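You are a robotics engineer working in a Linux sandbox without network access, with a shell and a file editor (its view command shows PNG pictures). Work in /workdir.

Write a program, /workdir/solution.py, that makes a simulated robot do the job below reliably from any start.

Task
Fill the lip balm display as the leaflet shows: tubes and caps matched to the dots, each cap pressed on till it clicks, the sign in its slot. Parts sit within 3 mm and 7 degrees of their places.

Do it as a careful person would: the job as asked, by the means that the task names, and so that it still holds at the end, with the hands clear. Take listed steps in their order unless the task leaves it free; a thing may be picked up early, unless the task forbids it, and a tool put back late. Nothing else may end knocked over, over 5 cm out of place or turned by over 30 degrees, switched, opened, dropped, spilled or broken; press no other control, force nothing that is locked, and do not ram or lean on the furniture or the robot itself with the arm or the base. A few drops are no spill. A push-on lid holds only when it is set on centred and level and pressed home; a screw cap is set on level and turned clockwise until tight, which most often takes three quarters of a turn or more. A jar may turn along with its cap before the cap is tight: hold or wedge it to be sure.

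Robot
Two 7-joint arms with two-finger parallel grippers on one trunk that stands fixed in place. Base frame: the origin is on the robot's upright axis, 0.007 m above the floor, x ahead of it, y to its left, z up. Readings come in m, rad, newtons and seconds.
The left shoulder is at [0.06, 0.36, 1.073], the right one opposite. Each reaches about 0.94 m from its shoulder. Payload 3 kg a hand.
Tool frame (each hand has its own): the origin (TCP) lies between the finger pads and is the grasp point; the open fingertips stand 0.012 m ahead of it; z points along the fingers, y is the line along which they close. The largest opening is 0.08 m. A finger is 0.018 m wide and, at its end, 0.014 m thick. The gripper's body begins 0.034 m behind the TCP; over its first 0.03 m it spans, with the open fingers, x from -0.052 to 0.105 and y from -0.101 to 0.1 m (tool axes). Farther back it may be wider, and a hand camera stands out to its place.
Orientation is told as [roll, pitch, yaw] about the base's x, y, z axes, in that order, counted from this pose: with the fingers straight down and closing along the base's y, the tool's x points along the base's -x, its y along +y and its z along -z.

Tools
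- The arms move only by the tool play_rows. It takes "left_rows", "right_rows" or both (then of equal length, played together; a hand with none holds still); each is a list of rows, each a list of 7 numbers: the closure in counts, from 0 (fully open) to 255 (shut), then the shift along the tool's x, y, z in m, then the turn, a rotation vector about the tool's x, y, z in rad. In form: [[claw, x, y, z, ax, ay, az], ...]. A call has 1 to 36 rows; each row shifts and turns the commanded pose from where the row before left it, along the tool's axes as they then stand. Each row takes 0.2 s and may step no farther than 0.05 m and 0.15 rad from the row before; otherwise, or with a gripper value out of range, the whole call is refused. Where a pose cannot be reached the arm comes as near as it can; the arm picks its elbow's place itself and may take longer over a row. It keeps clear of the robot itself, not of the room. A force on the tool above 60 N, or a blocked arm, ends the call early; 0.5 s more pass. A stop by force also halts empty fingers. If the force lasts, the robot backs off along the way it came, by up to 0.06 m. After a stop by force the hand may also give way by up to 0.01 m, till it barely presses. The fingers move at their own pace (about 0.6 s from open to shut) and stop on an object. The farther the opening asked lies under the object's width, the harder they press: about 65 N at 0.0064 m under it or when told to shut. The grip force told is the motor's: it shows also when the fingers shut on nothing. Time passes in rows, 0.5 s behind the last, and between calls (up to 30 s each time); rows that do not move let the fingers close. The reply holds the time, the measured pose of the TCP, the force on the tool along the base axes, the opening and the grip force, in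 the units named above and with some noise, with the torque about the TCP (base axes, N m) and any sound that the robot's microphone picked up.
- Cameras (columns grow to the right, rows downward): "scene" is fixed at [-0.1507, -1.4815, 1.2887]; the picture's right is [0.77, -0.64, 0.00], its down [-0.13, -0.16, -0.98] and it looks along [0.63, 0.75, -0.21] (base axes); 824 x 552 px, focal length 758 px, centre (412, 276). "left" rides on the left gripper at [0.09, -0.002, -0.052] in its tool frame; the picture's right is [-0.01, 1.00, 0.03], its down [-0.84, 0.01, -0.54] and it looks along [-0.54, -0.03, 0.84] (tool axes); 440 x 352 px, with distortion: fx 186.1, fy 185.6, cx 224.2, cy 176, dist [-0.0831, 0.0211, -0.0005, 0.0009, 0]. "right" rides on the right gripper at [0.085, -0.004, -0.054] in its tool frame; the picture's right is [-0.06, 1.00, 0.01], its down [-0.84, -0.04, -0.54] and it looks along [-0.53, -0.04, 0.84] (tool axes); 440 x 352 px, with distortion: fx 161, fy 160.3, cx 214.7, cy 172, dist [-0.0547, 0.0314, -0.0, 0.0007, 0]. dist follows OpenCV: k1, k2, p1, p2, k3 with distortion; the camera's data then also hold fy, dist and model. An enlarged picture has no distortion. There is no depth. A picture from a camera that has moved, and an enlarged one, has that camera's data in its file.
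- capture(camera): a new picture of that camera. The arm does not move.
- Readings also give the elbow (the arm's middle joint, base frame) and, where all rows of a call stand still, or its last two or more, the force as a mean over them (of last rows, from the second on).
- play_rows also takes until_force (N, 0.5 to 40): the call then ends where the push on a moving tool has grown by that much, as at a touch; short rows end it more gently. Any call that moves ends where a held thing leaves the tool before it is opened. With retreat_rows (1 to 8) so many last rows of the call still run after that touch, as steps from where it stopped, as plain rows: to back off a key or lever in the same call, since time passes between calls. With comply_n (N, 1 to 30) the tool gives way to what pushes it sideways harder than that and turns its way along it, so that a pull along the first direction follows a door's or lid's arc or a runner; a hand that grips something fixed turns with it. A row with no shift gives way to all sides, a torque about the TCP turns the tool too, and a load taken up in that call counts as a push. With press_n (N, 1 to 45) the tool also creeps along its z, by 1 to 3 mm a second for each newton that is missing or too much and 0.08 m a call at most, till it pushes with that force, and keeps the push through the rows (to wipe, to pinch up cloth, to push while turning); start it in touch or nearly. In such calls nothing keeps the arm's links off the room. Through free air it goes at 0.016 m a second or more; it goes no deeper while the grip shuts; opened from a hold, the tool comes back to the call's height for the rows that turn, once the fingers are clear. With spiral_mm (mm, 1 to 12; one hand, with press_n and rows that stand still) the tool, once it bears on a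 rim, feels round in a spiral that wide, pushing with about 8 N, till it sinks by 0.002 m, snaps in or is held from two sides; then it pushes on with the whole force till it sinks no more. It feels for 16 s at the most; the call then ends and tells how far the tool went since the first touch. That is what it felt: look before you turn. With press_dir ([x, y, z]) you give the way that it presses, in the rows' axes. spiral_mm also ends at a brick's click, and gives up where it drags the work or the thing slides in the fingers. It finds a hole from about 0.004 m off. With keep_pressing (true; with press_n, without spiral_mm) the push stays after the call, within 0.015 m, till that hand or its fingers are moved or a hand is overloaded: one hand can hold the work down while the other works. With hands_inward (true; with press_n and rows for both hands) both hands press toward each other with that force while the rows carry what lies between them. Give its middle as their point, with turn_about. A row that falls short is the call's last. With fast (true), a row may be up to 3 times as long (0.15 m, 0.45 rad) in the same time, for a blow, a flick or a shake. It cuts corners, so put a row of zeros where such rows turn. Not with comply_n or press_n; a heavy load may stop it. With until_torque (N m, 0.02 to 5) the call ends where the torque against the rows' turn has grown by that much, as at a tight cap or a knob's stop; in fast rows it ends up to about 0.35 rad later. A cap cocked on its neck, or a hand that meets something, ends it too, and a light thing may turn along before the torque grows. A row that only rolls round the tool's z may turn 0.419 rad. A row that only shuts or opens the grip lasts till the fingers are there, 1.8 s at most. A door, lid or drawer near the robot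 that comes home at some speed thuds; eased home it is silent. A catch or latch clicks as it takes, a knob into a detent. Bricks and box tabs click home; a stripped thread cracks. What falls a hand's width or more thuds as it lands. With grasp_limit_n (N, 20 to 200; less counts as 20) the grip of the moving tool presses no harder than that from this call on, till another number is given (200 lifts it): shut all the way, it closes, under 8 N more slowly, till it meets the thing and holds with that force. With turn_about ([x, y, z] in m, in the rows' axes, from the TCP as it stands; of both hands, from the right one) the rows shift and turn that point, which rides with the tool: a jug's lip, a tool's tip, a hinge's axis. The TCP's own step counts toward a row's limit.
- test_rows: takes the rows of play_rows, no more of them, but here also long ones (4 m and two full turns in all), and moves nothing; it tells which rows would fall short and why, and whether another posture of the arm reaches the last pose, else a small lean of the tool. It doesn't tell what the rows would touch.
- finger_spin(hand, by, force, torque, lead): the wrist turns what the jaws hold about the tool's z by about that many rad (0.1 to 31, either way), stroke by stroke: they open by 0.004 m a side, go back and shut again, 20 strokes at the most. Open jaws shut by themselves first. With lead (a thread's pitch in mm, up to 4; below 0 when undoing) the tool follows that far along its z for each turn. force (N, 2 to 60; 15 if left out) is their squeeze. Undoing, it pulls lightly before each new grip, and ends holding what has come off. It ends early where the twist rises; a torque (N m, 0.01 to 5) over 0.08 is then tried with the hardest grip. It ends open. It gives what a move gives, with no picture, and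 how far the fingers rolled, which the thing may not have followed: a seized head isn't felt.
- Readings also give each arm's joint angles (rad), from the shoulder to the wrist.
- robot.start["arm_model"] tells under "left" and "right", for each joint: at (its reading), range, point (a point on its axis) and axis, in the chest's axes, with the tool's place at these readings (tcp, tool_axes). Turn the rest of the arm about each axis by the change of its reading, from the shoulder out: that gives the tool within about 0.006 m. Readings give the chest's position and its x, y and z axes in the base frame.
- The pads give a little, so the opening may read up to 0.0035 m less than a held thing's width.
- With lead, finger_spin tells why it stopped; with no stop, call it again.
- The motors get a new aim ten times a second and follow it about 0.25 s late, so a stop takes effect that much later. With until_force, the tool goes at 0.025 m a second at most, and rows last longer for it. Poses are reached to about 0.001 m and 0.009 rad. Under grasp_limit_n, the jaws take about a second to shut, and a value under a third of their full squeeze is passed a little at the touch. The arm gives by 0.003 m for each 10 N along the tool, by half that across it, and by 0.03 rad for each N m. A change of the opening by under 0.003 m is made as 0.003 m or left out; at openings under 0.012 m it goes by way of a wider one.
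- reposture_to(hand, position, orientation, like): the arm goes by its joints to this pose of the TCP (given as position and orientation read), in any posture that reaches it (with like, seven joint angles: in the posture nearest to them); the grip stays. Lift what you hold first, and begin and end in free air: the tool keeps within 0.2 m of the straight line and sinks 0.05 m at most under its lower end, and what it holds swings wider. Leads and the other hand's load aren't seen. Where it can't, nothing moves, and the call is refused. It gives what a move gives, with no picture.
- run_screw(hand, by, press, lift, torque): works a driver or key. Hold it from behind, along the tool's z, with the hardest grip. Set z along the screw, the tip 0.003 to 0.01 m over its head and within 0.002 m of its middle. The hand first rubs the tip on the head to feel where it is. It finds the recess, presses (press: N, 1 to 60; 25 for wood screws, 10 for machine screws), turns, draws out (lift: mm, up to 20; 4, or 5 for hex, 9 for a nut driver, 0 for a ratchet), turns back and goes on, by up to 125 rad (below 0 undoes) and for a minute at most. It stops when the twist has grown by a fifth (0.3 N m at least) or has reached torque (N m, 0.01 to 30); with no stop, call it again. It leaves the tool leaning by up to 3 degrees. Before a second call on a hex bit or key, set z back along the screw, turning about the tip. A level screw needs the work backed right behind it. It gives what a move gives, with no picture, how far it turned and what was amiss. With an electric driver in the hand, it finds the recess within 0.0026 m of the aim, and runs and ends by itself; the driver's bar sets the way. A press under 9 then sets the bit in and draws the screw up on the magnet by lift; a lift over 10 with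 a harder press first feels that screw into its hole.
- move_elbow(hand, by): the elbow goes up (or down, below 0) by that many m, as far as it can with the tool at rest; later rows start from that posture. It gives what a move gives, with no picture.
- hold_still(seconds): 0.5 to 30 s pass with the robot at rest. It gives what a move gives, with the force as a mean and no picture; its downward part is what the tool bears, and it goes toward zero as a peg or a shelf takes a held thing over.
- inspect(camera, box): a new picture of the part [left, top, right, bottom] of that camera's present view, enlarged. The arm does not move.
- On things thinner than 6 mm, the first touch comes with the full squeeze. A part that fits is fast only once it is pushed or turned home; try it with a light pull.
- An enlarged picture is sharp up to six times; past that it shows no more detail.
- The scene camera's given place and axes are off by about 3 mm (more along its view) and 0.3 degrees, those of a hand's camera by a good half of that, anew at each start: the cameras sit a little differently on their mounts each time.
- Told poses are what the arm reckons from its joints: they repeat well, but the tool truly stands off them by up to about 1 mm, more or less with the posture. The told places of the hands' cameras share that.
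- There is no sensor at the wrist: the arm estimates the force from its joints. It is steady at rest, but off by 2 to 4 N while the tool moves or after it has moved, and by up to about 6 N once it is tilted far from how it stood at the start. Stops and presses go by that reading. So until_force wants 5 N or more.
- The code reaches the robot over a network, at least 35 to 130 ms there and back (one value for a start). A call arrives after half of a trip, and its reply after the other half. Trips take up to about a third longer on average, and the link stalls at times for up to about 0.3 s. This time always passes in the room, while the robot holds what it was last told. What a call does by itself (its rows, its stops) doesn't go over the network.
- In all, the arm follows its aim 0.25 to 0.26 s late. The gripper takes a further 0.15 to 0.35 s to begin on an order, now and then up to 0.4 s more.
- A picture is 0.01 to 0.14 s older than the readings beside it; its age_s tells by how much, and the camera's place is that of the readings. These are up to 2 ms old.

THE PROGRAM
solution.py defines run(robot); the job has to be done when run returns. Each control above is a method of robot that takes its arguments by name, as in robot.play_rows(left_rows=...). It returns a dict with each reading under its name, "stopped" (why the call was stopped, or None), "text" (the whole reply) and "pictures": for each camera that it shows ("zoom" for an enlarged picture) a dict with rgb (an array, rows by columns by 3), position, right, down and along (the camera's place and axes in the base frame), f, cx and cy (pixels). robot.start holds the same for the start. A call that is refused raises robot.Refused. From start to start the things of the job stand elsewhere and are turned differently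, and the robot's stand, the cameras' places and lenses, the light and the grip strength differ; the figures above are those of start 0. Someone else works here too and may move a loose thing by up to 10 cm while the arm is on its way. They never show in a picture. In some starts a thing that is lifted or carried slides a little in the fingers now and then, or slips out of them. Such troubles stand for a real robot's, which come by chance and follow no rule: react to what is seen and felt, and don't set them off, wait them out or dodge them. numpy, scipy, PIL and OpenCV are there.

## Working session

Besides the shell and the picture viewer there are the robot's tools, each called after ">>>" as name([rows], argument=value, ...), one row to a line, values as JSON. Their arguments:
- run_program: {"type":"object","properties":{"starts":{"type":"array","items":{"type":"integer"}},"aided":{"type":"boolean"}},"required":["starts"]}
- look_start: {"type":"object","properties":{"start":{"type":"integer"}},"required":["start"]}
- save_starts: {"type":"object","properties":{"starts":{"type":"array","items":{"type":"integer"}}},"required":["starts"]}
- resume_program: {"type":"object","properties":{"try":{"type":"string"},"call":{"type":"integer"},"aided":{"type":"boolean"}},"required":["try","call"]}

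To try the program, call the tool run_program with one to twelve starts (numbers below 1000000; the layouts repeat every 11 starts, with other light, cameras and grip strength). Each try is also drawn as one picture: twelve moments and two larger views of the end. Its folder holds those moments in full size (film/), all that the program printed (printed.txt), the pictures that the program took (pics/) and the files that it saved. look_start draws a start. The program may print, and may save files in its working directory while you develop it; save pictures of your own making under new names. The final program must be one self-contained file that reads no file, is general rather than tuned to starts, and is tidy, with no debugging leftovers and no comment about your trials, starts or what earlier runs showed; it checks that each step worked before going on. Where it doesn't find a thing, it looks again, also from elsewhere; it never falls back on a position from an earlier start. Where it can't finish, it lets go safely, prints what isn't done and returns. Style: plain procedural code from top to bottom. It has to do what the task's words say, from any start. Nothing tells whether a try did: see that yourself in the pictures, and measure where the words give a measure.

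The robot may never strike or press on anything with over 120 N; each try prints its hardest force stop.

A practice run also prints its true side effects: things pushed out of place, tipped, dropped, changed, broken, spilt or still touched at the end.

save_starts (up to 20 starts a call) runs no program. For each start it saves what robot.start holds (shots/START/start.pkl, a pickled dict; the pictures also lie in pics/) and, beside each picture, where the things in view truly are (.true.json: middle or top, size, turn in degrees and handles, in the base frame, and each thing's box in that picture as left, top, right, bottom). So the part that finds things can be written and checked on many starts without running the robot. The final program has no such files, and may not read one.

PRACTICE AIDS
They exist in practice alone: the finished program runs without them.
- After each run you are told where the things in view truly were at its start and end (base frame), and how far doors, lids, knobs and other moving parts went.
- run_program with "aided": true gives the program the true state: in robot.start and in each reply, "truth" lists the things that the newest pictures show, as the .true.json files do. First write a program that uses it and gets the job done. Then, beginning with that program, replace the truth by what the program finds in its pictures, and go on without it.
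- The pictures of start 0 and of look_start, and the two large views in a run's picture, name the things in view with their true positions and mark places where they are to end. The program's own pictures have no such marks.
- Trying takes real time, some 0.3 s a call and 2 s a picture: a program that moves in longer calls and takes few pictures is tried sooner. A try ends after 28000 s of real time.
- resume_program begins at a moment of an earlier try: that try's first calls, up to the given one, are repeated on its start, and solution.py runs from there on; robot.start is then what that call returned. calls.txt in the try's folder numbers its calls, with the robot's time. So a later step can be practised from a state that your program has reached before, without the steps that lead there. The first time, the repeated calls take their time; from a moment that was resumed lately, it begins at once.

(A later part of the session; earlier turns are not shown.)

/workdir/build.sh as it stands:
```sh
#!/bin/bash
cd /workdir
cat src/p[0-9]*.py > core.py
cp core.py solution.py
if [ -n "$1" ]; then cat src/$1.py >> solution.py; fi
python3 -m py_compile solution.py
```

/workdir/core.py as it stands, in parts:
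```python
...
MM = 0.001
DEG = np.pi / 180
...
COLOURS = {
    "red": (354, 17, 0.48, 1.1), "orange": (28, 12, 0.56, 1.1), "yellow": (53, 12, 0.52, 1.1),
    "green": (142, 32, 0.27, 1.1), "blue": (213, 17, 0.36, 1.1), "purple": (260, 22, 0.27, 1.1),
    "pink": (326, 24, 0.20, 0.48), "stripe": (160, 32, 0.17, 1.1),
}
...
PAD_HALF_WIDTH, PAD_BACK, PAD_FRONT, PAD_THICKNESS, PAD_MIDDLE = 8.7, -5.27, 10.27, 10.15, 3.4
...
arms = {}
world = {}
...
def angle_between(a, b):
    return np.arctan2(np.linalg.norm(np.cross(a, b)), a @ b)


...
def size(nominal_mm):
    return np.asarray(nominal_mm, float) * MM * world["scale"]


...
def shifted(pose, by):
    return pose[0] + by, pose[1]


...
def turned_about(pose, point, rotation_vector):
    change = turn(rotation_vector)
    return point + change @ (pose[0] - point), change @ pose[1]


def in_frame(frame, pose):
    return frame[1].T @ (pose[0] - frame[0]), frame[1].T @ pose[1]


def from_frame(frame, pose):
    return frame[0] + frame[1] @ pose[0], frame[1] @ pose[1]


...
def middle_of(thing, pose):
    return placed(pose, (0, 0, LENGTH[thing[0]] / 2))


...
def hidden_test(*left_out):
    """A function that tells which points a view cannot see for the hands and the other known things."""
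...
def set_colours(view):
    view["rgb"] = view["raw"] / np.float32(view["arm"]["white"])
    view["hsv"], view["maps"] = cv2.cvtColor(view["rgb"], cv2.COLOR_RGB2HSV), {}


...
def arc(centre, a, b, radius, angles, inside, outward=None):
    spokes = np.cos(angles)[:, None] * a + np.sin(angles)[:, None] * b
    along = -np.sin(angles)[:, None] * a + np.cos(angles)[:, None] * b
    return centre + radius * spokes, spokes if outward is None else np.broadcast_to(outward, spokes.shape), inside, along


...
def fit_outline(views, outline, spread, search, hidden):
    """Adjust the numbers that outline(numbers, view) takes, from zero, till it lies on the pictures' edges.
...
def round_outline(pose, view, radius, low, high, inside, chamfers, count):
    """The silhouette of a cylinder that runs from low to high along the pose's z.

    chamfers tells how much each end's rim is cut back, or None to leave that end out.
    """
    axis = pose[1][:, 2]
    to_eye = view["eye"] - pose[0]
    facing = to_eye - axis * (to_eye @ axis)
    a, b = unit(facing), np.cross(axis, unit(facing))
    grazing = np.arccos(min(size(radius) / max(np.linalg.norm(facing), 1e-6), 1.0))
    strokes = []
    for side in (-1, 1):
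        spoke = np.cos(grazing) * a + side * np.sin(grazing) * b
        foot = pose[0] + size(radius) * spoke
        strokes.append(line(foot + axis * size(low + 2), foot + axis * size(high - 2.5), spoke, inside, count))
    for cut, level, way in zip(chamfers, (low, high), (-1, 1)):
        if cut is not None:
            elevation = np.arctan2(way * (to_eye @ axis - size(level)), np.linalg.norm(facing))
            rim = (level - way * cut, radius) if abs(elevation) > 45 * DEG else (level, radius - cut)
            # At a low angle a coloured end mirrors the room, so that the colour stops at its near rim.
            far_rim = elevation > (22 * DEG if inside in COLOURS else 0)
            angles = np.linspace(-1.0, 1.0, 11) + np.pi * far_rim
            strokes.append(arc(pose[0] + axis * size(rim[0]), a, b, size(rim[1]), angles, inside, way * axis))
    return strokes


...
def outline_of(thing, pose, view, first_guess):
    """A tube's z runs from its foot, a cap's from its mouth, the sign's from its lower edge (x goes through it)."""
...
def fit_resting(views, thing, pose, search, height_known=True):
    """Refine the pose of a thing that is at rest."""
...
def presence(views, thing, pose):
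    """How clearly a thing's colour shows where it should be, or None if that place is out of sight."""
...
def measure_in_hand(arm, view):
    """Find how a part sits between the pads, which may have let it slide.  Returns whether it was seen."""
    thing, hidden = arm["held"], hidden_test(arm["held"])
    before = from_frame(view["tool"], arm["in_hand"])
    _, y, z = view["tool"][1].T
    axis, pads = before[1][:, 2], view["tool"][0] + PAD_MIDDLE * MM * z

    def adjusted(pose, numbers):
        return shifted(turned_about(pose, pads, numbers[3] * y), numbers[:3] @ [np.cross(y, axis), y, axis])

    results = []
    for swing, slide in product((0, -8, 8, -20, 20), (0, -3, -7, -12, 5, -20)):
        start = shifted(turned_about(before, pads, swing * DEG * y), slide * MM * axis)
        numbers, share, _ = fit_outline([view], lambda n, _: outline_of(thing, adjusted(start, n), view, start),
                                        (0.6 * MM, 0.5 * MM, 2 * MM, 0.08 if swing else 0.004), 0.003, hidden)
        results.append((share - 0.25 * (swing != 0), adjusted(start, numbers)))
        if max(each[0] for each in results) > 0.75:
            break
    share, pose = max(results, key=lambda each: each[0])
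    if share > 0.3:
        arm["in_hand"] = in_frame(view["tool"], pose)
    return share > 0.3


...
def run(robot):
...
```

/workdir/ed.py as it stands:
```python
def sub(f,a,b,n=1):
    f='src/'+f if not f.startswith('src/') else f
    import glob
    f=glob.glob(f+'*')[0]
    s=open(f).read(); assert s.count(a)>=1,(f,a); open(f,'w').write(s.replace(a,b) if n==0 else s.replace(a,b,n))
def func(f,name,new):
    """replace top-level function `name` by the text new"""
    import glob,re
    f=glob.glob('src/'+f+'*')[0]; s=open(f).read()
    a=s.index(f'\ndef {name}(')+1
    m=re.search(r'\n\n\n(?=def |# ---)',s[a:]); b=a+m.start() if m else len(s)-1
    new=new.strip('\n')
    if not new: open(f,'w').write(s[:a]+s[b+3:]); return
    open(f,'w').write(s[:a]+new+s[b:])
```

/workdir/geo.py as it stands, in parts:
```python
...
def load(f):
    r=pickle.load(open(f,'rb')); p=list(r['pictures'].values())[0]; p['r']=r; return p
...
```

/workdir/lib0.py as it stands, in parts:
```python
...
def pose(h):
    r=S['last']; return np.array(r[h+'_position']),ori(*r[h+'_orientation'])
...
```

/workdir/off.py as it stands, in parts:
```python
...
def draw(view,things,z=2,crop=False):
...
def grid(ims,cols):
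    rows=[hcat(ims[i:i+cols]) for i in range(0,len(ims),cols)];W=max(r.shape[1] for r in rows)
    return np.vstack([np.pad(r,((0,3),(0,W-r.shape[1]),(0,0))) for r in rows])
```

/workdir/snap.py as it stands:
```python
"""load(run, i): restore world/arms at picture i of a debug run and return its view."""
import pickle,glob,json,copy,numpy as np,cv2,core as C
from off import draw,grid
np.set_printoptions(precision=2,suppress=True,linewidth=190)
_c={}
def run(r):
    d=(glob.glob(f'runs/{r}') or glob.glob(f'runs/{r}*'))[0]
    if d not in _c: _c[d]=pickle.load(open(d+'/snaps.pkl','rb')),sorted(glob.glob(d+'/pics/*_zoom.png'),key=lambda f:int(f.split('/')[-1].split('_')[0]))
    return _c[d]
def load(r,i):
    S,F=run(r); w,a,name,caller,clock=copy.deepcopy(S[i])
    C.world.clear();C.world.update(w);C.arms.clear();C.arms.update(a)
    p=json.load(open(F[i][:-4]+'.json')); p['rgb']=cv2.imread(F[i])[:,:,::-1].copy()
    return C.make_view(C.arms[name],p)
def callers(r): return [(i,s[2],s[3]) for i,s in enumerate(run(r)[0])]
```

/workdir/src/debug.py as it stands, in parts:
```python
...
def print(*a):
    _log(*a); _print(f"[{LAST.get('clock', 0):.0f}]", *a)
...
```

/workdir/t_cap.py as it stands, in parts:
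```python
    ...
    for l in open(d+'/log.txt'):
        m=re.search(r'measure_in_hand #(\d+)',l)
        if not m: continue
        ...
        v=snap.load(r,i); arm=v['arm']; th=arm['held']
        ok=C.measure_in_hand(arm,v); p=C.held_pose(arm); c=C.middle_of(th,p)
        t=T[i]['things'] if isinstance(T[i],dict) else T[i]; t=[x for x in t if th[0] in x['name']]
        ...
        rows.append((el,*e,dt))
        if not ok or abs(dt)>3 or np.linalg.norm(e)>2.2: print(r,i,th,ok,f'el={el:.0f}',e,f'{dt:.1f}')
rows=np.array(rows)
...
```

View /workdir/v/a.png

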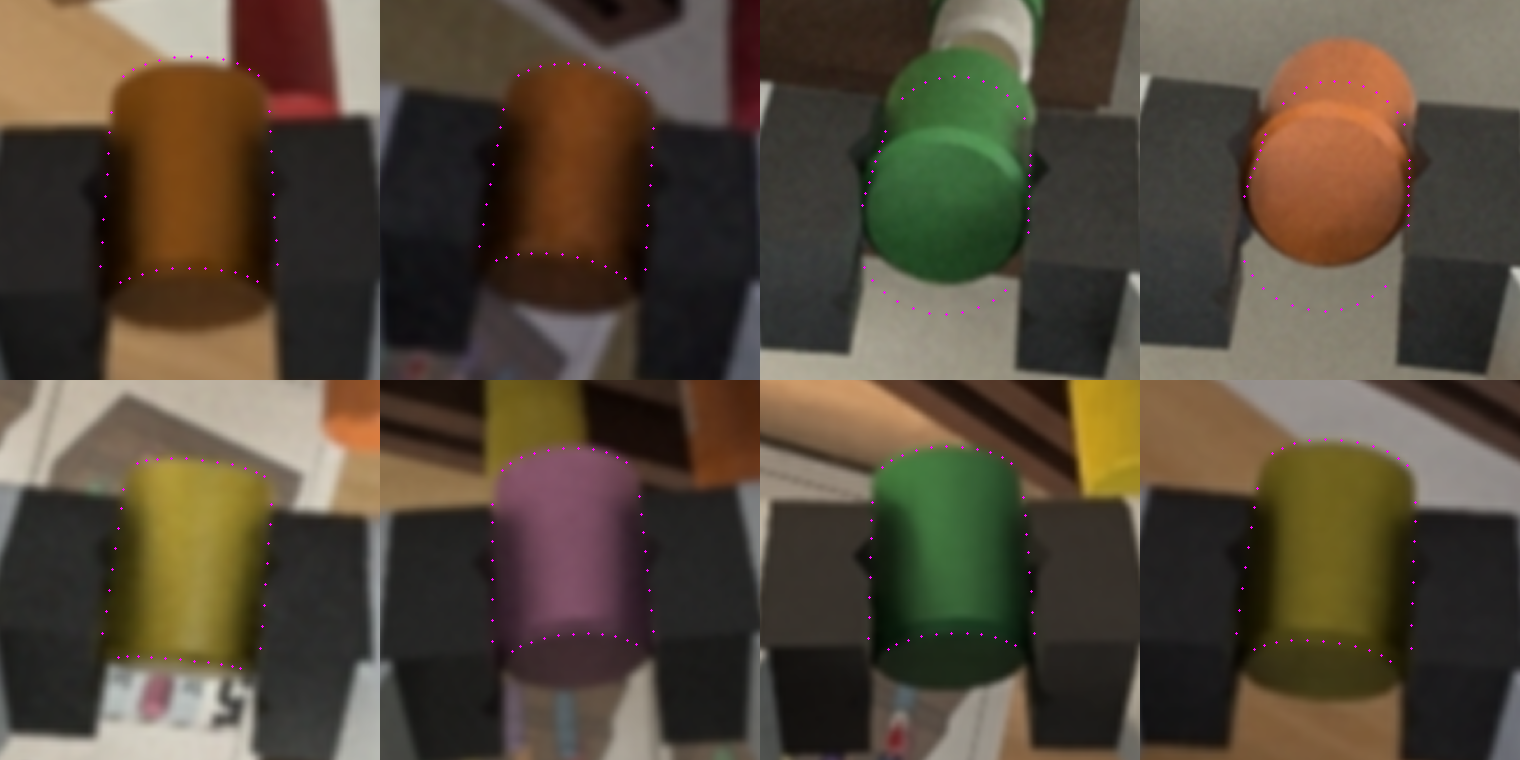

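```bash
cd /workdir && cp -r src src_bak6 && cat > e1.py <<'E'
from ed import *
sub('p4','''            # At a low angle a coloured end mirrors the room, so that the colour stops at its near rim.
            far_rim = elevation > (22 * DEG if inside in COLOURS else 0)
            angles = np.linspace(-1.0, 1.0, 11) + np.pi * far_rim
            strokes.append(arc(pose[0] + axis * size(rim[0]), a, b, size(rim[1]), angles, inside, way * axis))
''','''            # At a low angle an end mirrors the room and loses its colour.
            shade = "any" if 0 < elevation < 30 * DEG else inside
            angles = np.linspace(-1.0, 1.0, 11) + np.pi * (elevation > 0)
            strokes.append(arc(pose[0] + axis * size(rim[0]), a, b, size(rim[1]), angles, shade, way * axis))
''')
sub('p7',"product((0, -8, 8, -20, 20), (0, -3","product((0,), (0, -3")
E
python3 e1.py && ./build.sh && python3 t_cap.py '022_*' cap
```

```text
022_start22 44 ('cap', 'orange') True el=23 [-0.22 -0.4   0.37] -4.8
022_start22 46 ('cap', 'orange') True el=23 [0.14 0.16 0.02] -4.8
022_start23 44 ('cap', 'orange') True el=30 [-0.98 -1.09 -0.02] -7.8
022_start23 46 ('cap', 'orange') True el=30 [-0.8  -0.52  0.35] -3.9
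022_start24 42 ('cap', 'red') True el=9 [-0.67 -2.19 -0.61] 0.3
022_start24 95 ('cap', 'blue') True el=30 [-2.32 -0.03  0.46] 0.2
022_start24 105 ('cap', 'pink') True el=14 [-1.96 -1.93 -0.06] 0.3
022_start24 107 ('cap', 'pink') True el=14 [-1.93 -1.82 -0.41] 0.3
022_start25 46 ('cap', 'green') True el=59 [-2.03  0.66 -6.58] 0.0
022_start25 48 ('cap', 'green') True el=49 [-2.33  0.58 -2.12] -8.7
022_start25 52 ('cap', 'orange') True el=64 [-2.87  1.64 -5.51] 0.2
022_start25 53 ('cap', 'orange') True el=52 [-3.29  1.67 -4.54] -10.9
022_start25 64 ('cap', 'yellow') True el=-2 [-1.06 -0.12 -0.84] -6.8
022_start25 89 ('cap', 'pink') True el=21 [-2.38 -0.57  0.71] 0.4
022_start25 91 ('cap', 'pink') True el=26 [-1.72 -0.6   0.41] -4.7
022_start27 37 ('cap', 'red') True el=31 [ 1.25 -1.54  1.18] 0.1
022_start27 46 ('cap', 'orange') True el=62 [1.31 1.04 2.01] 0.1
022_start27 48 ('cap', 'orange') True el=62 [0.7  0.77 2.47] 0.1
022_start27 71 ('cap', 'green') True el=42 [-0.1  -0.1  -7.31] -16.9
022_start27 73 ('cap', 'green') True el=39 [-0.26 -0.46 -1.01] -16.9
022_start27 75 ('cap', 'green') True el=42 [ 0.63 -0.04 -6.82] -16.9
022_start27 169 ('cap', 'purple') True el=22 [-0.54 -1.04 -0.66] -3.9
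022_start29 50 ('cap', 'yellow') True el=24 [-0.28 -0.55  0.61] -4.9
022_start29 52 ('cap', 'yellow') True el=24 [-0.89 -0.74  0.34] -4.7
022_start29 58 ('cap', 'green') True el=24 [-0.14 -0.54  0.23] -4.9
022_start31 78 ('cap', 'yellow') True el=27 [-1.2  -1.71  1.24] 0.2
022_start31 117 ('cap', 'pink') True el=17 [-2.34 -0.71  0.74] 0.1
-10 1 [-1.06 -0.12 -0.84 -6.84] [0. 0. 0. 0.]
0 23 [-0.67 -0.26 -0.33 -0.03] [0.37 0.7  0.6  0.32]
10 59 [-0.96 -0.6   0.21  0.03] [0.53 0.82 0.46 0.52]
20 43 [-0.79 -0.62  0.47 -0.93] [0.74 0.67 0.46 2.14]
30 13 [-0.28 -0.44  0.   -1.32] [0.6  0.96 0.71 4.51]
40 5 [-0.   -0.15 -2.84 -8.66] [1.22 0.44 3.64 7.37]
50 6 [-0.18  0.28 -1.68 -1.71] [1.8  0.81 2.83 4.13]
60 11 [0.46 0.49 0.74 0.25] [1.09 0.51 2.04 0.08]
```

```bash
cd /workdir && cat > t_tmp2.py <<'E'
import sys,glob,re,pickle,numpy as np,snap,core as C
for d in sorted(glob.glob('runs/022_*')):
    r=d.split('/')[-1]; T=pickle.load(open(d+'/truths.pkl','rb')); S=snap.run(r)[0]
    last=None
    for i,s in enumerate(S):
        a=s[1][s[2]]; th=a['held']
        if th is None: last=None; continue
        if th[0]=='sign' or not T[i]: continue
        C.world.update(s[0])
        if last is None: last=C.middle_of(th,a['in_hand']); ax=a['in_hand'][1][:,2]
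        t=T[i]['things'] if isinstance(T[i],dict) else T[i]; t=[x for x in t if th[0] in x['name']]
        if not t: continue
        loc=[(np.array(x['centre'])-a['at'][0])@a['at'][1] for x in t]
        q=min(loc,key=lambda q:np.linalg.norm(q-last)); e=(q-last)*1e3
        if 2.6<np.linalg.norm(e)<15:
            print(r,i,th,'tool',e,'axis in tool',ax,'along',round(e@ax,1),'across',round(e@np.cross([0,1,0],ax),1)); last=q
E
python3 t_tmp2.py
```

```text
022_start24 21 ('tube', 'orange') tool [-0.47  0.23  3.83] axis in tool [-0.34 -0.   -0.94] along -3.4 across 1.8
022_start24 105 ('cap', 'pink') tool [-2.65  0.27  0.48] axis in tool [-0.26 -0.   -0.97] along 0.2 across 2.7
022_start25 48 ('cap', 'green') tool [2.57 0.1  1.92] axis in tool [ 0.42  0.   -0.91] along -0.7 across -3.1
022_start25 52 ('cap', 'orange') tool [2.84 0.45 2.71] axis in tool [ 0.5  -0.   -0.87] along -0.9 across -3.8
022_start27 100 ('tube', 'purple') tool [-1.16 -0.12  2.94] axis in tool [-0.42  0.   -0.91] along -2.2 across 2.3
022_start27 159 ('cap', 'purple') tool [-0.95  0.22  2.62] axis in tool [-0.26  0.   -0.97] along -2.3 across 1.6
022_start27 165 ('cap', 'purple') tool [-0.55  0.02  3.12] axis in tool [-0.26  0.   -0.97] along -2.9 across 1.3
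022_start27 201 ('cap', 'purple') tool [-0.95 -0.72  2.71] axis in tool [-0.26  0.   -0.97] along -2.4 across 1.6
022_start30 32 ('tube', 'green') tool [-2.5   0.47  1.64] axis in tool [-0.34  0.   -0.94] along -0.7 across 2.9
022_start31 16 ('tube', 'red') tool [-1.32  0.37  2.55] axis in tool [-0.26  0.   -0.97] along -2.1 across 1.9
```

```bash
cd /workdir && grep -nE "#(4[3-9]|5[0-6]) " runs/022_start25/log.txt | cut -c1-200; cat > t_tmp2.py <<'E'
import sys,glob,re,pickle,numpy as np,snap,core as C
r='022_start25'; d='runs/'+r; T=pickle.load(open(d+'/truths.pkl','rb')); S=snap.run(r)[0]
for i in range(44,55):
    s=S[i]; a=s[1][s[2]]; C.world.update(s[0]); th=('cap','green' if i<50 else 'orange')
    p=C.from_frame(a['at'],a['in_hand']) if a['held'] else s[0]['loose'].get(th)
    if p is None: continue
    c=C.middle_of(th,p); t=[x for x in T[i] if 'cap' in x['name']]
    if not t: print(i,'none'); continue
    t=min(t,key=lambda x:np.linalg.norm(c-x['centre']))
    print(i,s[3],a['held'],c*1e3,np.array(t['centre'])*1e3,t['tilt'],a['at'][0]*1e3)
E
python3 t_tmp2.py
```

```text
49:[192] confirm_seated #43 ('cap', 'red') [-0.07  0.31  1.63] [-0.17  0.05]
55:[203] press_cap #43 ('cap', 'red') ok
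56:[203] plan_part #43 ('cap', 'orange') cost=8.4 right p=[833.84 -77.2  758.16] spin=210 tilt=35 stretch=0.663
57:[203] plan_part #43 ('cap', 'orange') cost=5.7 right p=[834.05 -77.08 758.09] spin=210 tilt=30 stretch=0.670
58:[203] plan_part #43 ('cap', 'yellow') cost=7.5 right p=[ 823.72 -111.28  757.52] spin=40 tilt=25 stretch=0.661
59:[203] plan_part #43 ('cap', 'yellow') cost=5.7 right p=[ 823.93 -111.11  757.23] spin=40 tilt=20 stretch=0.671
60:[203] plan_part #43 ('cap', 'green') cost=2.7 right p=[821.36 -31.1  757.78] spin=160 tilt=25 stretch=0.700
61:[224] take #45 ('cap', 'green') w=14.6 in_hand=[-5.41  0.   16.06] ang=24.9
62:[228] measure_in_hand #46 True in_hand=[-4.35 -0.13 19.84] ang=15.9 err=[-0.92  0.7  -2.55] true tilt=0 mine=8.9
63:[229] measure_in_hand #48 True in_hand=[-4.41 -0.06 19.86] ang=16.0 err=[-2.33  0.58 -2.12] true tilt=9 mine=0.3
64:[232] line_up #48 off=[-0.77 -0.65  3.91] vs seat=[ 0.23 -0.44  1.13] right p=[759.4  84.  851.1] spin=170 tilt=16 stretch=0.702
65:[233] push_in #48 True off=[  0.4    0.05 -14.63] F=[ 2.  -1.6  2.1]
66:[236] plan_press #48 ('cap', 'green') cost=2.7 right p=[763.49  86.24 844.17] spin=30 tilt=15 stretch=0.696
67:[243] confirm_seated #49 ('cap', 'green') [-0.27 -0.05 -0.74] [-0.24  0.06]
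71:[252] press_cap #49 ('cap', 'green') ok
72:[252] plan_part #49 ('cap', 'orange') cost=9.8 right p=[833.78 -80.2  758.15] spin=210 tilt=35 stretch=0.662
73:[252] plan_part #49 ('cap', 'orange') cost=5.8 right p=[834.   -80.08 758.08] spin=210 tilt=30 stretch=0.669
74:[252] plan_part #49 ('cap', 'yellow') cost=9.3 right p=[ 823.93 -111.11  757.23] spin=40 tilt=20 stretch=0.671
75:[252] plan_part #49 ('cap', 'yellow') cost=6.3 right p=[ 824.15 -110.92  756.99] spin=40 tilt=15 stretch=0.682
76:[270] take #51 ('cap', 'orange') w=14.6 in_hand=[-7.89  0.   16.18] ang=29.9
77:[273] measure_in_hand #52 True in_hand=[-7.41 -0.16 22.38] ang=18.7 err=[-1.71  1.28 -4.37] true tilt=0 mine=11.2
78:[275] measure_in_hand #53 True in_hand=[-7.57 -0.2  22.49] ang=18.7 err=[-3.29  1.67 -4.54] true tilt=11 mine=0.1
79:[280] set_down #53 [680.16   0.3  741.34]
80:[280] plan_part #53 ('cap', 'orange') cost=0.0 left p=[680.16   0.3  757.65] spin=-80 tilt=0 stretch=0.638
81:[301] take #55 ('cap', 'orange') w=14.8 in_hand=[-0.28 -0.   16.23] ang=0.3
82:[305] measure_in_hand #56 True in_hand=[-0.27 -0.12 16.22] ang=0.3 err=[-0.21  0.73 -0.63] true tilt=0 mine=0.4
44 pick_part>approach None [822.71 -31.59 750.04] [825. -33. 750.] 0 [822.2 -30.6 906.9]
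45 approach>look_at None [822.71 -31.59 750.04] [825. -33. 750.] 0 [821.3 -31.4 787.1]
46 fit_part>look_at ('cap', 'green') [759.92  85.78 850.54] [762.  85. 850.] 0 [758.1  86.1 858.4]
47 line_up>look_at ('cap', 'green') [760.73  84.64 842.91] [762.  84. 845.] 9 [759.5  84.7 854.2]
48 line_up>look_at ('cap', 'green') [760.73  84.64 842.91] [763.  84. 845.] 9 [759.5  84.7 854.2]
50 pick_part>approach None [835.47 -79.23 750.16] [838. -78. 750.] 0 [833.6 -79.3 906.7]
51 approach>look_at None [834.29 -78.73 750.13] [838. -78. 750.] 0 [832.9 -80.3 787.9]
52 set_down>look_at ('cap', 'orange') [679.56   0.71 823.93] [683.  -1. 823.] 0 [678.4   1.1 832.9]
53 set_down>look_at ('cap', 'orange') [679.8   -0.4  758.62] [683.  -2. 763.] 11 [679.6  -0.5 773.2]
54 pick_part>approach None [680.16   0.3  750.33] [681.  -1. 750.] 0 [680.6  -0.2 905.8]
```

```bash
cd /workdir && cat > t_tmp2.py <<'E'
import snap,cv2,numpy as np,core as C
ims=[]
for i,c in ((45,'green'),(51,'orange')):
    v=snap.load('022_start25',i); th=('cap',c); p=C.world['loose'][th]
    q,s=C.fit_resting([v],th,p,0.005); print(s,(q[0]-p[0])*1e3,C.presence([v],th,p),v['eye']-p[0])
    ims.append(snap.draw(v,{th:q},2))
cv2.imwrite('v/a.png',snap.grid(ims,2))
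E
python3 t_tmp2.py
cat > t_pick.py <<'E'
"""error of the loose pose at each take, against the truth"""
import sys,glob,re,pickle,numpy as np,snap,core as C
E=[]
for d in sorted(glob.glob('runs/'+sys.argv[1])):
    r=d.split('/')[-1]; T=pickle.load(open(d+'/truths.pkl','rb'))
    for l in open(d+'/log.txt'):
        m=re.search(r"take #(\d+) \('(\w+)', '(\w+)'",l)
        if not m or m.group(2)=='sign': continue
        i=int(m.group(1)); th=m.group(2),m.group(3); v=snap.load(r,i); p=C.world['loose'][th]
        q,s=C.fit_resting([v],th,p,0.005); t=[x for x in T[i] if th[0] in x['name']]
        if not t: continue
        c0,c=C.middle_of(th,p),C.middle_of(th,q); t=min(t,key=lambda x:np.linalg.norm(c-x['centre']))
        e0,e=(c0-t['centre'])*1e3,(c-t['centre'])*1e3; E.append((*e0,*e,s))
        if s<0.6 or np.linalg.norm(e[:2])>2: print(r,i,th,f'{s:.2f}',e0,e,round(90-np.degrees(C.angle_between(v['eye']-c,C.UP))))
E=np.array(E); print(len(E),E.mean(0),E.std(0))
E
python3 t_pick.py '022_*'
```

```text
0.0 [ 2.24 -0.5  -0.05] None [ 0.05 -0.02  0.13]
0.0 [ 3.46  1.67 -0.06] None [0.04 0.02 0.14]
022_start22 30 ('tube', 'green') 0.80 [-1.09 -0.47 -0.31] [-1.7  -1.3   0.75] 38
022_start23 15 ('tube', 'red') 0.80 [-1.09  1.02 -0.62] [-1.27  1.64  0.43] 34
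022_start23 20 ('tube', 'orange') 0.00 [-1.25  1.02 -0.68] [-2.68 -2.84 -2.16] 34
022_start23 66 ('tube', 'purple') 0.77 [-1.17  1.   -0.87] [-1.14  1.97 -0.11] 28
022_start23 71 ('tube', 'pink') 0.46 [-0.22 -3.01  0.81] [ 0.33 -1.34  1.22] 63
022_start23 88 ('cap', 'pink') 1.00 [-1.91 -0.93 -0.88] [-1.91 -0.75 -0.48] 34
022_start24 39 ('cap', 'red') 1.00 [-1.1  -1.36 -0.33] [-1.52 -1.6  -0.38] 29
022_start24 45 ('cap', 'orange') 1.00 [-0.66 -1.93  0.39] [-1.44 -2.19  0.25] 42
022_start24 87 ('tube', 'pink') 0.75 [-1.44  1.78  0.22] [-1.56  2.34  0.02] 16
022_start24 92 ('cap', 'blue') 1.00 [-0.68 -1.63 -0.22] [-1.44 -1.65  0.26] 45
022_start24 98 ('cap', 'purple') 1.00 [-0.53 -1.22 -0.24] [-1.07 -1.71 -0.15] 33
022_start25 45 ('cap', 'green') 0.00 [-2.29  1.41  0.04] [-0.04  0.91 -0.  ] 67
022_start25 51 ('cap', 'orange') 0.00 [-3.71 -0.73  0.13] [-0.25  0.93  0.07] 71
022_start25 67 ('tube', 'blue') 0.89 [-2.    0.62 -0.09] [-1.67  1.16  0.55] 40
022_start25 72 ('tube', 'purple') 0.89 [-1.55  0.71 -0.56] [-1.43  1.64  0.47] 29
022_start25 77 ('tube', 'pink') 0.72 [-2.21  0.34 -0.02] [-1.94  0.78  0.64] 37
022_start26 25 ('tube', 'green') 0.89 [-0.99  0.4   0.21] [ 0.48 -2.31 -0.26] 20
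022_start27 15 ('tube', 'red') 0.89 [-1.5   0.15  1.02] [-2.31  0.4   0.51] 37
022_start29 30 ('tube', 'green') 0.75 [-0.02  2.17  0.81] [0.   2.16 0.38] 31
022_start30 30 ('tube', 'green') 0.84 [ 0.54  1.74 -0.22] [0.22 2.85 0.28] 31
022_start31 39 ('tube', 'yellow') 0.86 [-0.53  0.7  -0.53] [-0.67  2.12  0.42] 35
022_start31 69 ('cap', 'orange') 0.00 [ 1.18 -0.38  0.16] [ 0.56 -0.09  0.33] 66
022_start31 92 ('tube', 'purple') 0.73 [-0.76  1.11 -0.56] [-1.46  1.96  0.21] 31
150 [-0.6  -0.03 -0.22 -0.61  0.05  0.16  0.89] [0.86 0.98 0.65 0.76 1.04 0.56 0.18]
```

View /workdir/v/a.png

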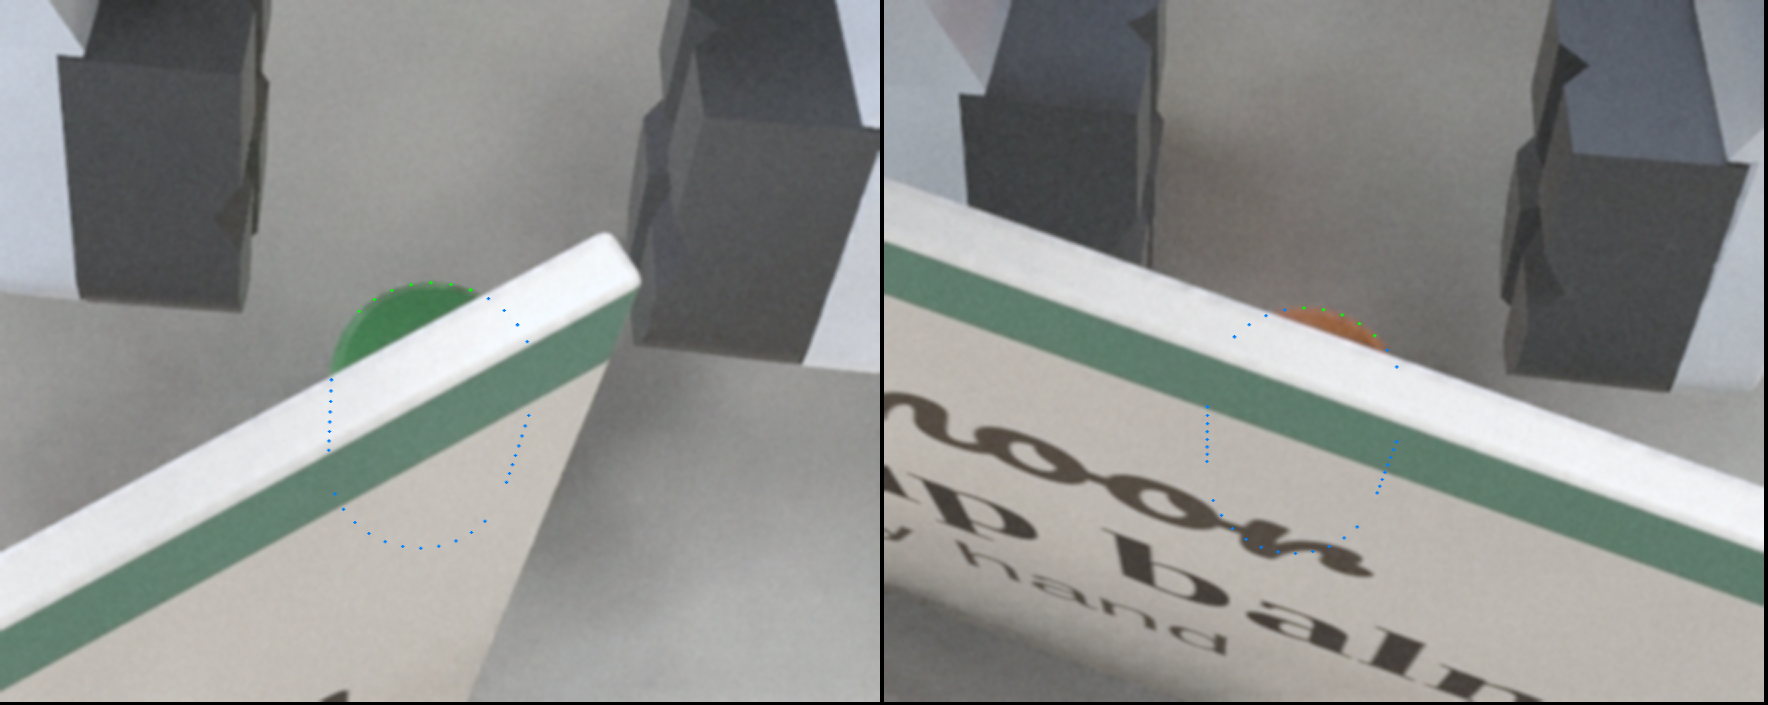

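```bash
cd /workdir && cat > e1.py <<'E'
from ed import *
func('p7','measure_in_hand','''
def measure_in_hand(arm, view):
    """Find how a part sits between the pads, which may have let it slide.  Returns whether it was seen."""
    thing, hidden = arm["held"], hidden_test(arm["held"])
    before = from_frame(view["tool"], arm["in_hand"])
    pads, axes = view["tool"][0] + PAD_MIDDLE * MM * view["tool"][1][:, 2], view["tool"][1]

    def adjusted(pose, numbers):
        return shifted(turned_about(pose, pads, numbers[3] * axes[:, 1]), axes @ numbers[:3])

    # A cap is too short for a swing to be told from a shift unless that has to be reckoned with.
    swings = (0, -8, 8, -20, 20) if thing[0] == "tube" or arm["may_be_askew"] else (0,)
    results = []
    for swing, aside, slide in product(swings, (0, 4, -4), (0, 3.5, 7, 12, -5)):
        start = adjusted(before, (aside * MM, 0, slide * MM, swing * DEG))
        numbers, share, _ = fit_outline([view], lambda n, _: outline_of(thing, adjusted(start, n), view, start),
                                        (0.7 * MM, 0.5 * MM, 2 * MM, 0.08 if swing else 0.004), 0.003, hidden)
        results.append((share - 0.25 * (swing != 0) - 0.1 * (aside != 0), adjusted(start, numbers)))
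        if max(each[0] for each in results) > 0.75 - 0.1 * (swing != 0):
            break
    share, pose = max(results, key=lambda each: each[0])
    if share > 0.3:
        arm["in_hand"] = in_frame(view["tool"], pose)
    return share > 0.3
''')
E
python3 e1.py; python3 - <<'E'
s=open('/workdir/t_cap.py').read()
s=s.replace("        m=re.search(r'measure","        if ' take #' in l: cur=None\n        m=re.search(r'measure")
s=s.replace("        ok=C.measure_in_hand(arm,v);","        arm['may_be_askew']=False\n        if cur: arm['in_hand']=cur\n        ok=C.measure_in_hand(arm,v); cur=arm['in_hand'];")
s=s.replace("if not ok or abs(dt)>3 or np.linalg.norm(e)>2.2","if not ok or abs(dt)>2 or np.linalg.norm(e)>2.6")
open('/workdir/t_cap.py','w').write(s)
E
./build.sh && time python3 t_cap.py '022_*' cap;  time python3 t_cap.py '022_*' tube
```

```text
022_start23 36 ('cap', 'red') True el=11 [-4.39 -3.37  2.11] 0.2
022_start23 46 ('cap', 'orange') True el=21 [-1.59 -0.94  1.08] 4.1
022_start24 105 ('cap', 'pink') True el=14 [-1.99 -1.96 -0.04] 0.3
022_start24 107 ('cap', 'pink') True el=14 [-1.96 -1.85 -0.4 ] 0.3
022_start25 42 ('cap', 'red') True el=10 [-2.38  6.02  1.4 ] 0.1
022_start25 89 ('cap', 'pink') True el=21 [-2.44 -0.58  0.74] 0.4
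022_start25 91 ('cap', 'pink') True el=21 [-2.43 -0.78  0.92] 0.2
0 25 [-0.77 -0.03 -0.24 -0.01] [0.49 1.41 0.66 0.32]
10 63 [-1.07 -0.72  0.32  0.09] [0.63 0.87 0.53 0.38]
20 41 [-0.81 -0.54  0.58  0.15] [0.93 0.78 0.46 0.72]
30 12 [-0.29 -0.44  0.11 -0.02] [0.63 1.03 0.68 0.4 ]
40 2 [ 0.92 -0.62  1.06 -0.41] [0.11 0.16 0.11 0.  ]
50 6 [ 1.   -0.12  0.52  0.14] [0.31 0.4  0.76 0.06]
60 12 [0.75 0.25 1.11 0.24] [0.28 0.32 0.44 0.08]
-20 4 [-0.85 -0.45 -0.02  0.27] [0.33 0.54 0.44 0.04]
-10 10 [-1.01 -0.16 -0.2  -0.21] [0.65 0.72 0.4  0.45]
0 57 [-0.69  0.11  0.04 -0.31] [0.64 0.66 0.58 0.54]
10 45 [-0.84  0.28  0.26 -0.31] [0.93 0.59 0.42 0.52]
20 12 [-0.8   0.49  0.33  0.13] [0.53 0.33 0.37 0.08]
40 8 [ 0.3   0.44  0.43 -0.22] [0.27 0.21 0.57 0.43]
50 8 [ 0.32  0.03  0.74 -0.53] [0.27 0.39 0.3  0.46]
real	0m5.962s
user	0m5.906s
sys	0m0.212s

real	0m10.812s
user	0m10.616s
sys	0m0.225s
```

```bash
cd /workdir && cat > t_tmp2.py <<'E'
import snap,cv2,numpy as np,core as C
ims=[]
for r,i in (('022_start23',36),('022_start25',42),('022_start24',105),('022_start25',91)):
    v=snap.load(r,i); a=v['arm']; p=C.from_frame(v['tool'],a['in_hand'])
    im=snap.draw(v,{a['held']:p},4,True); ims.append(cv2.resize(im,None,fx=450/im.shape[0],fy=450/im.shape[0]))
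cv2.imwrite('v/a.png',snap.grid(ims,4))
E
python3 t_tmp2.py
```

```text
(no output)
```

View /workdir/v/a.png

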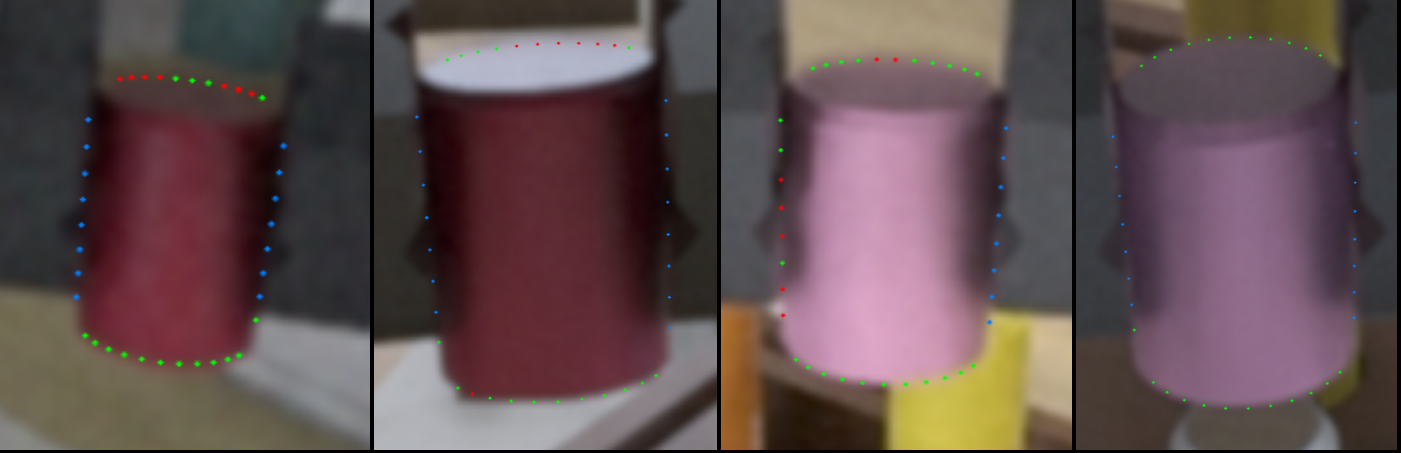

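```bash
cd /workdir && cat > e1.py <<'E'
from ed import *
sub('p4','''            # At a low angle an end mirrors the room and loses its colour.
            shade = "any" if 0 < elevation < 30 * DEG else inside
            angles = np.linspace(-1.0, 1.0, 11) + np.pi * (elevation > 0)
            strokes.append(arc(pose[0] + axis * size(rim[0]), a, b, size(rim[1]), angles, shade, way * axis))
''','''            angles, shade = np.linspace(-1.0, 1.0, 11) + np.pi * (elevation > 0), inside
            if 0 < elevation < 30 * DEG:
                # At a low angle an end mirrors the room, so that its near rim shows as well as its far one.
                angles, shade = np.r_[angles[::2], angles[1::2] + np.pi], "any"
            strokes.append(arc(pose[0] + axis * size(rim[0]), a, b, size(rim[1]), angles, shade, way * axis))
''')
func('p7','measure_in_hand','''
def measure_in_hand(arm, view):
    """Find how a part sits between the pads, which may have let it slide.  Returns whether it was seen."""
    thing, hidden = arm["held"], hidden_test(arm["held"])
    before = from_frame(view["tool"], arm["in_hand"])
    pads, axes = view["tool"][0] + PAD_MIDDLE * MM * view["tool"][1][:, 2], view["tool"][1]

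    def adjusted(pose, numbers):
        return shifted(turned_about(pose, pads, numbers[3] * axes[:, 1]), axes @ numbers[:3])

    # A cap is so short that a swing looks much like a shift; it is only reckoned with when there is a reason.
    swings = (0, -8, 8, -20, 20) if thing[0] == "tube" or arm["in_doubt"] else (0,)
    results = []
    for swing, slide in product(swings, (0, 3.5, 7, 12, -5)):
        start = adjusted(before, (0, 0, slide * MM, swing * DEG))
        spread = (2 if arm["in_doubt"] else 0.6) * MM, 0.5 * MM, 2 * MM, 0.08 if swing else 0.004
        numbers, share, _ = fit_outline([view], lambda n, _: outline_of(thing, adjusted(start, n), view, start),
                                        spread, 0.003, hidden)
        results.append((share - 0.25 * (swing != 0), adjusted(start, numbers)))
        if share > 0.75:
            break
    share, pose = max(results, key=lambda each: each[0])
    if share > 0.3:
        arm["in_hand"] = in_frame(view["tool"], pose)
    return share > 0.3
''')
E
python3 e1.py; sed -i "s/arm\['may_be_askew'\]=False/arm['in_doubt']=len(sys.argv)>3/" t_cap.py
./build.sh && python3 t_cap.py '022_*' cap; echo doubt; python3 t_cap.py '022_*' cap 1;  echo tube; python3 t_cap.py '022_*' tube
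```

```text
022_start23 46 ('cap', 'orange') True el=21 [-1.55 -0.9   1.03] 4.1
022_start24 105 ('cap', 'pink') True el=14 [-1.93 -1.92 -0.1 ] 0.3
022_start24 107 ('cap', 'pink') True el=14 [-1.88 -1.79 -0.44] 0.3
022_start25 46 ('cap', 'green') True el=59 [-0.47  0.57 -3.23] 0.0
022_start25 48 ('cap', 'green') True el=59 [-2.04  0.43 -3.03] 0.2
022_start25 52 ('cap', 'orange') True el=64 [-1.36  1.07 -2.69] 0.2
022_start25 53 ('cap', 'orange') True el=64 [-2.49  1.38 -2.77] 0.2
022_start25 91 ('cap', 'pink') True el=21 [-2.36 -0.73  0.86] 0.2
022_start31 117 ('cap', 'pink') True el=17 [-2.38 -0.72  0.77] 0.1
0 24 [-0.7  -0.27 -0.32 -0.02] [0.37 0.68 0.59 0.32]
10 64 [-0.97 -0.64  0.26  0.09] [0.47 0.8  0.47 0.37]
20 42 [-0.79 -0.53  0.55  0.17] [0.92 0.77 0.49 0.7 ]
30 11 [-0.2  -0.5   0.13 -0.04] [0.59 1.02 0.69 0.41]
40 2 [ 0.92 -0.63  1.07 -0.41] [0.12 0.16 0.12 0.  ]
50 6 [ 0.14  0.08 -1.1   0.14] [1.1  0.48 1.46 0.06]
60 12 [0.3  0.46 0.43 0.25] [1.06 0.45 1.46 0.08]
doubt
022_start23 44 ('cap', 'orange') True el=21 [-2.01 -1.48  0.85] -0.0
022_start23 46 ('cap', 'orange') True el=21 [-1.67 -0.99  1.13] 4.1
022_start24 105 ('cap', 'pink') True el=14 [-1.91 -1.9  -0.11] 0.3
022_start24 107 ('cap', 'pink') True el=14 [-1.88 -1.79 -0.44] 0.3
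022_start25 58 ('cap', 'orange') True el=31 [ 0.71 -1.38 -3.54] 0.4
022_start25 89 ('cap', 'pink') True el=21 [-2.92 -0.68  1.01] 0.4
022_start25 91 ('cap', 'pink') True el=21 [-2.48 -0.76  0.95] 0.2
022_start31 117 ('cap', 'pink') True el=17 [-2.47 -0.75  0.81] 0.1
0 24 [-0.78 -0.34 -0.29 -0.02] [0.37 0.67 0.58 0.32]
10 64 [-1.02 -0.69  0.28  0.09] [0.51 0.8  0.49 0.37]
20 42 [-0.89 -0.53  0.62  0.17] [0.99 0.81 0.49 0.7 ]
30 11 [-0.04 -0.87 -0.14 -0.04] [0.65 0.9  1.39 0.4 ]
40 2 [ 0.88 -0.59  1.   -0.41] [0.05 0.1  0.02 0.  ]
50 7 [ 1.03 -0.12  0.63  0.15] [0.24 0.44 0.51 0.06]
60 11 [0.71 0.26 1.11 0.25] [0.2  0.32 0.62 0.08]
tube
-20 4 [-0.83 -0.49 -0.03  0.27] [0.35 0.53 0.45 0.04]
-10 10 [-0.99 -0.15 -0.2  -0.21] [0.64 0.72 0.4  0.45]
0 57 [-0.86  0.16  0.12 -0.31] [0.49 0.63 0.41 0.55]
10 45 [-0.81  0.28  0.21 -0.31] [0.87 0.54 0.34 0.52]
20 12 [-0.7   0.45  0.2   0.13] [0.52 0.31 0.41 0.09]
40 8 [ 0.27  0.41  0.38 -0.22] [0.29 0.21 0.61 0.44]
50 8 [ 0.33  0.03  0.75 -0.53] [0.27 0.4  0.31 0.46]
```

```bash
cd /workdir && cat > t_tmp2.py <<'E'
import snap,cv2,numpy as np,core as C,dropset
ims=[]
for r in ('022_start22','022_start23','022_start24','022_start25','022_start26','022_start27','022_start28','022_start29','022_start30','022_start31'):
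    c=[i for i,a,w in snap.callers(r) if w.endswith('overview')][:12]
    v=snap.load(r,c[0]); C.arms['left']['white']=snap.run(r)[0][c[-1]][1]['left']['white']; C.set_colours(v)
    ims.append(np.clip(v['rgb'],0,255).astype(np.uint8)[::-1,::-1,::-1])
cv2.imwrite('v/a.png',snap.grid(ims,4))
E
python3 t_tmp2.py
```

```text
(no output)
```

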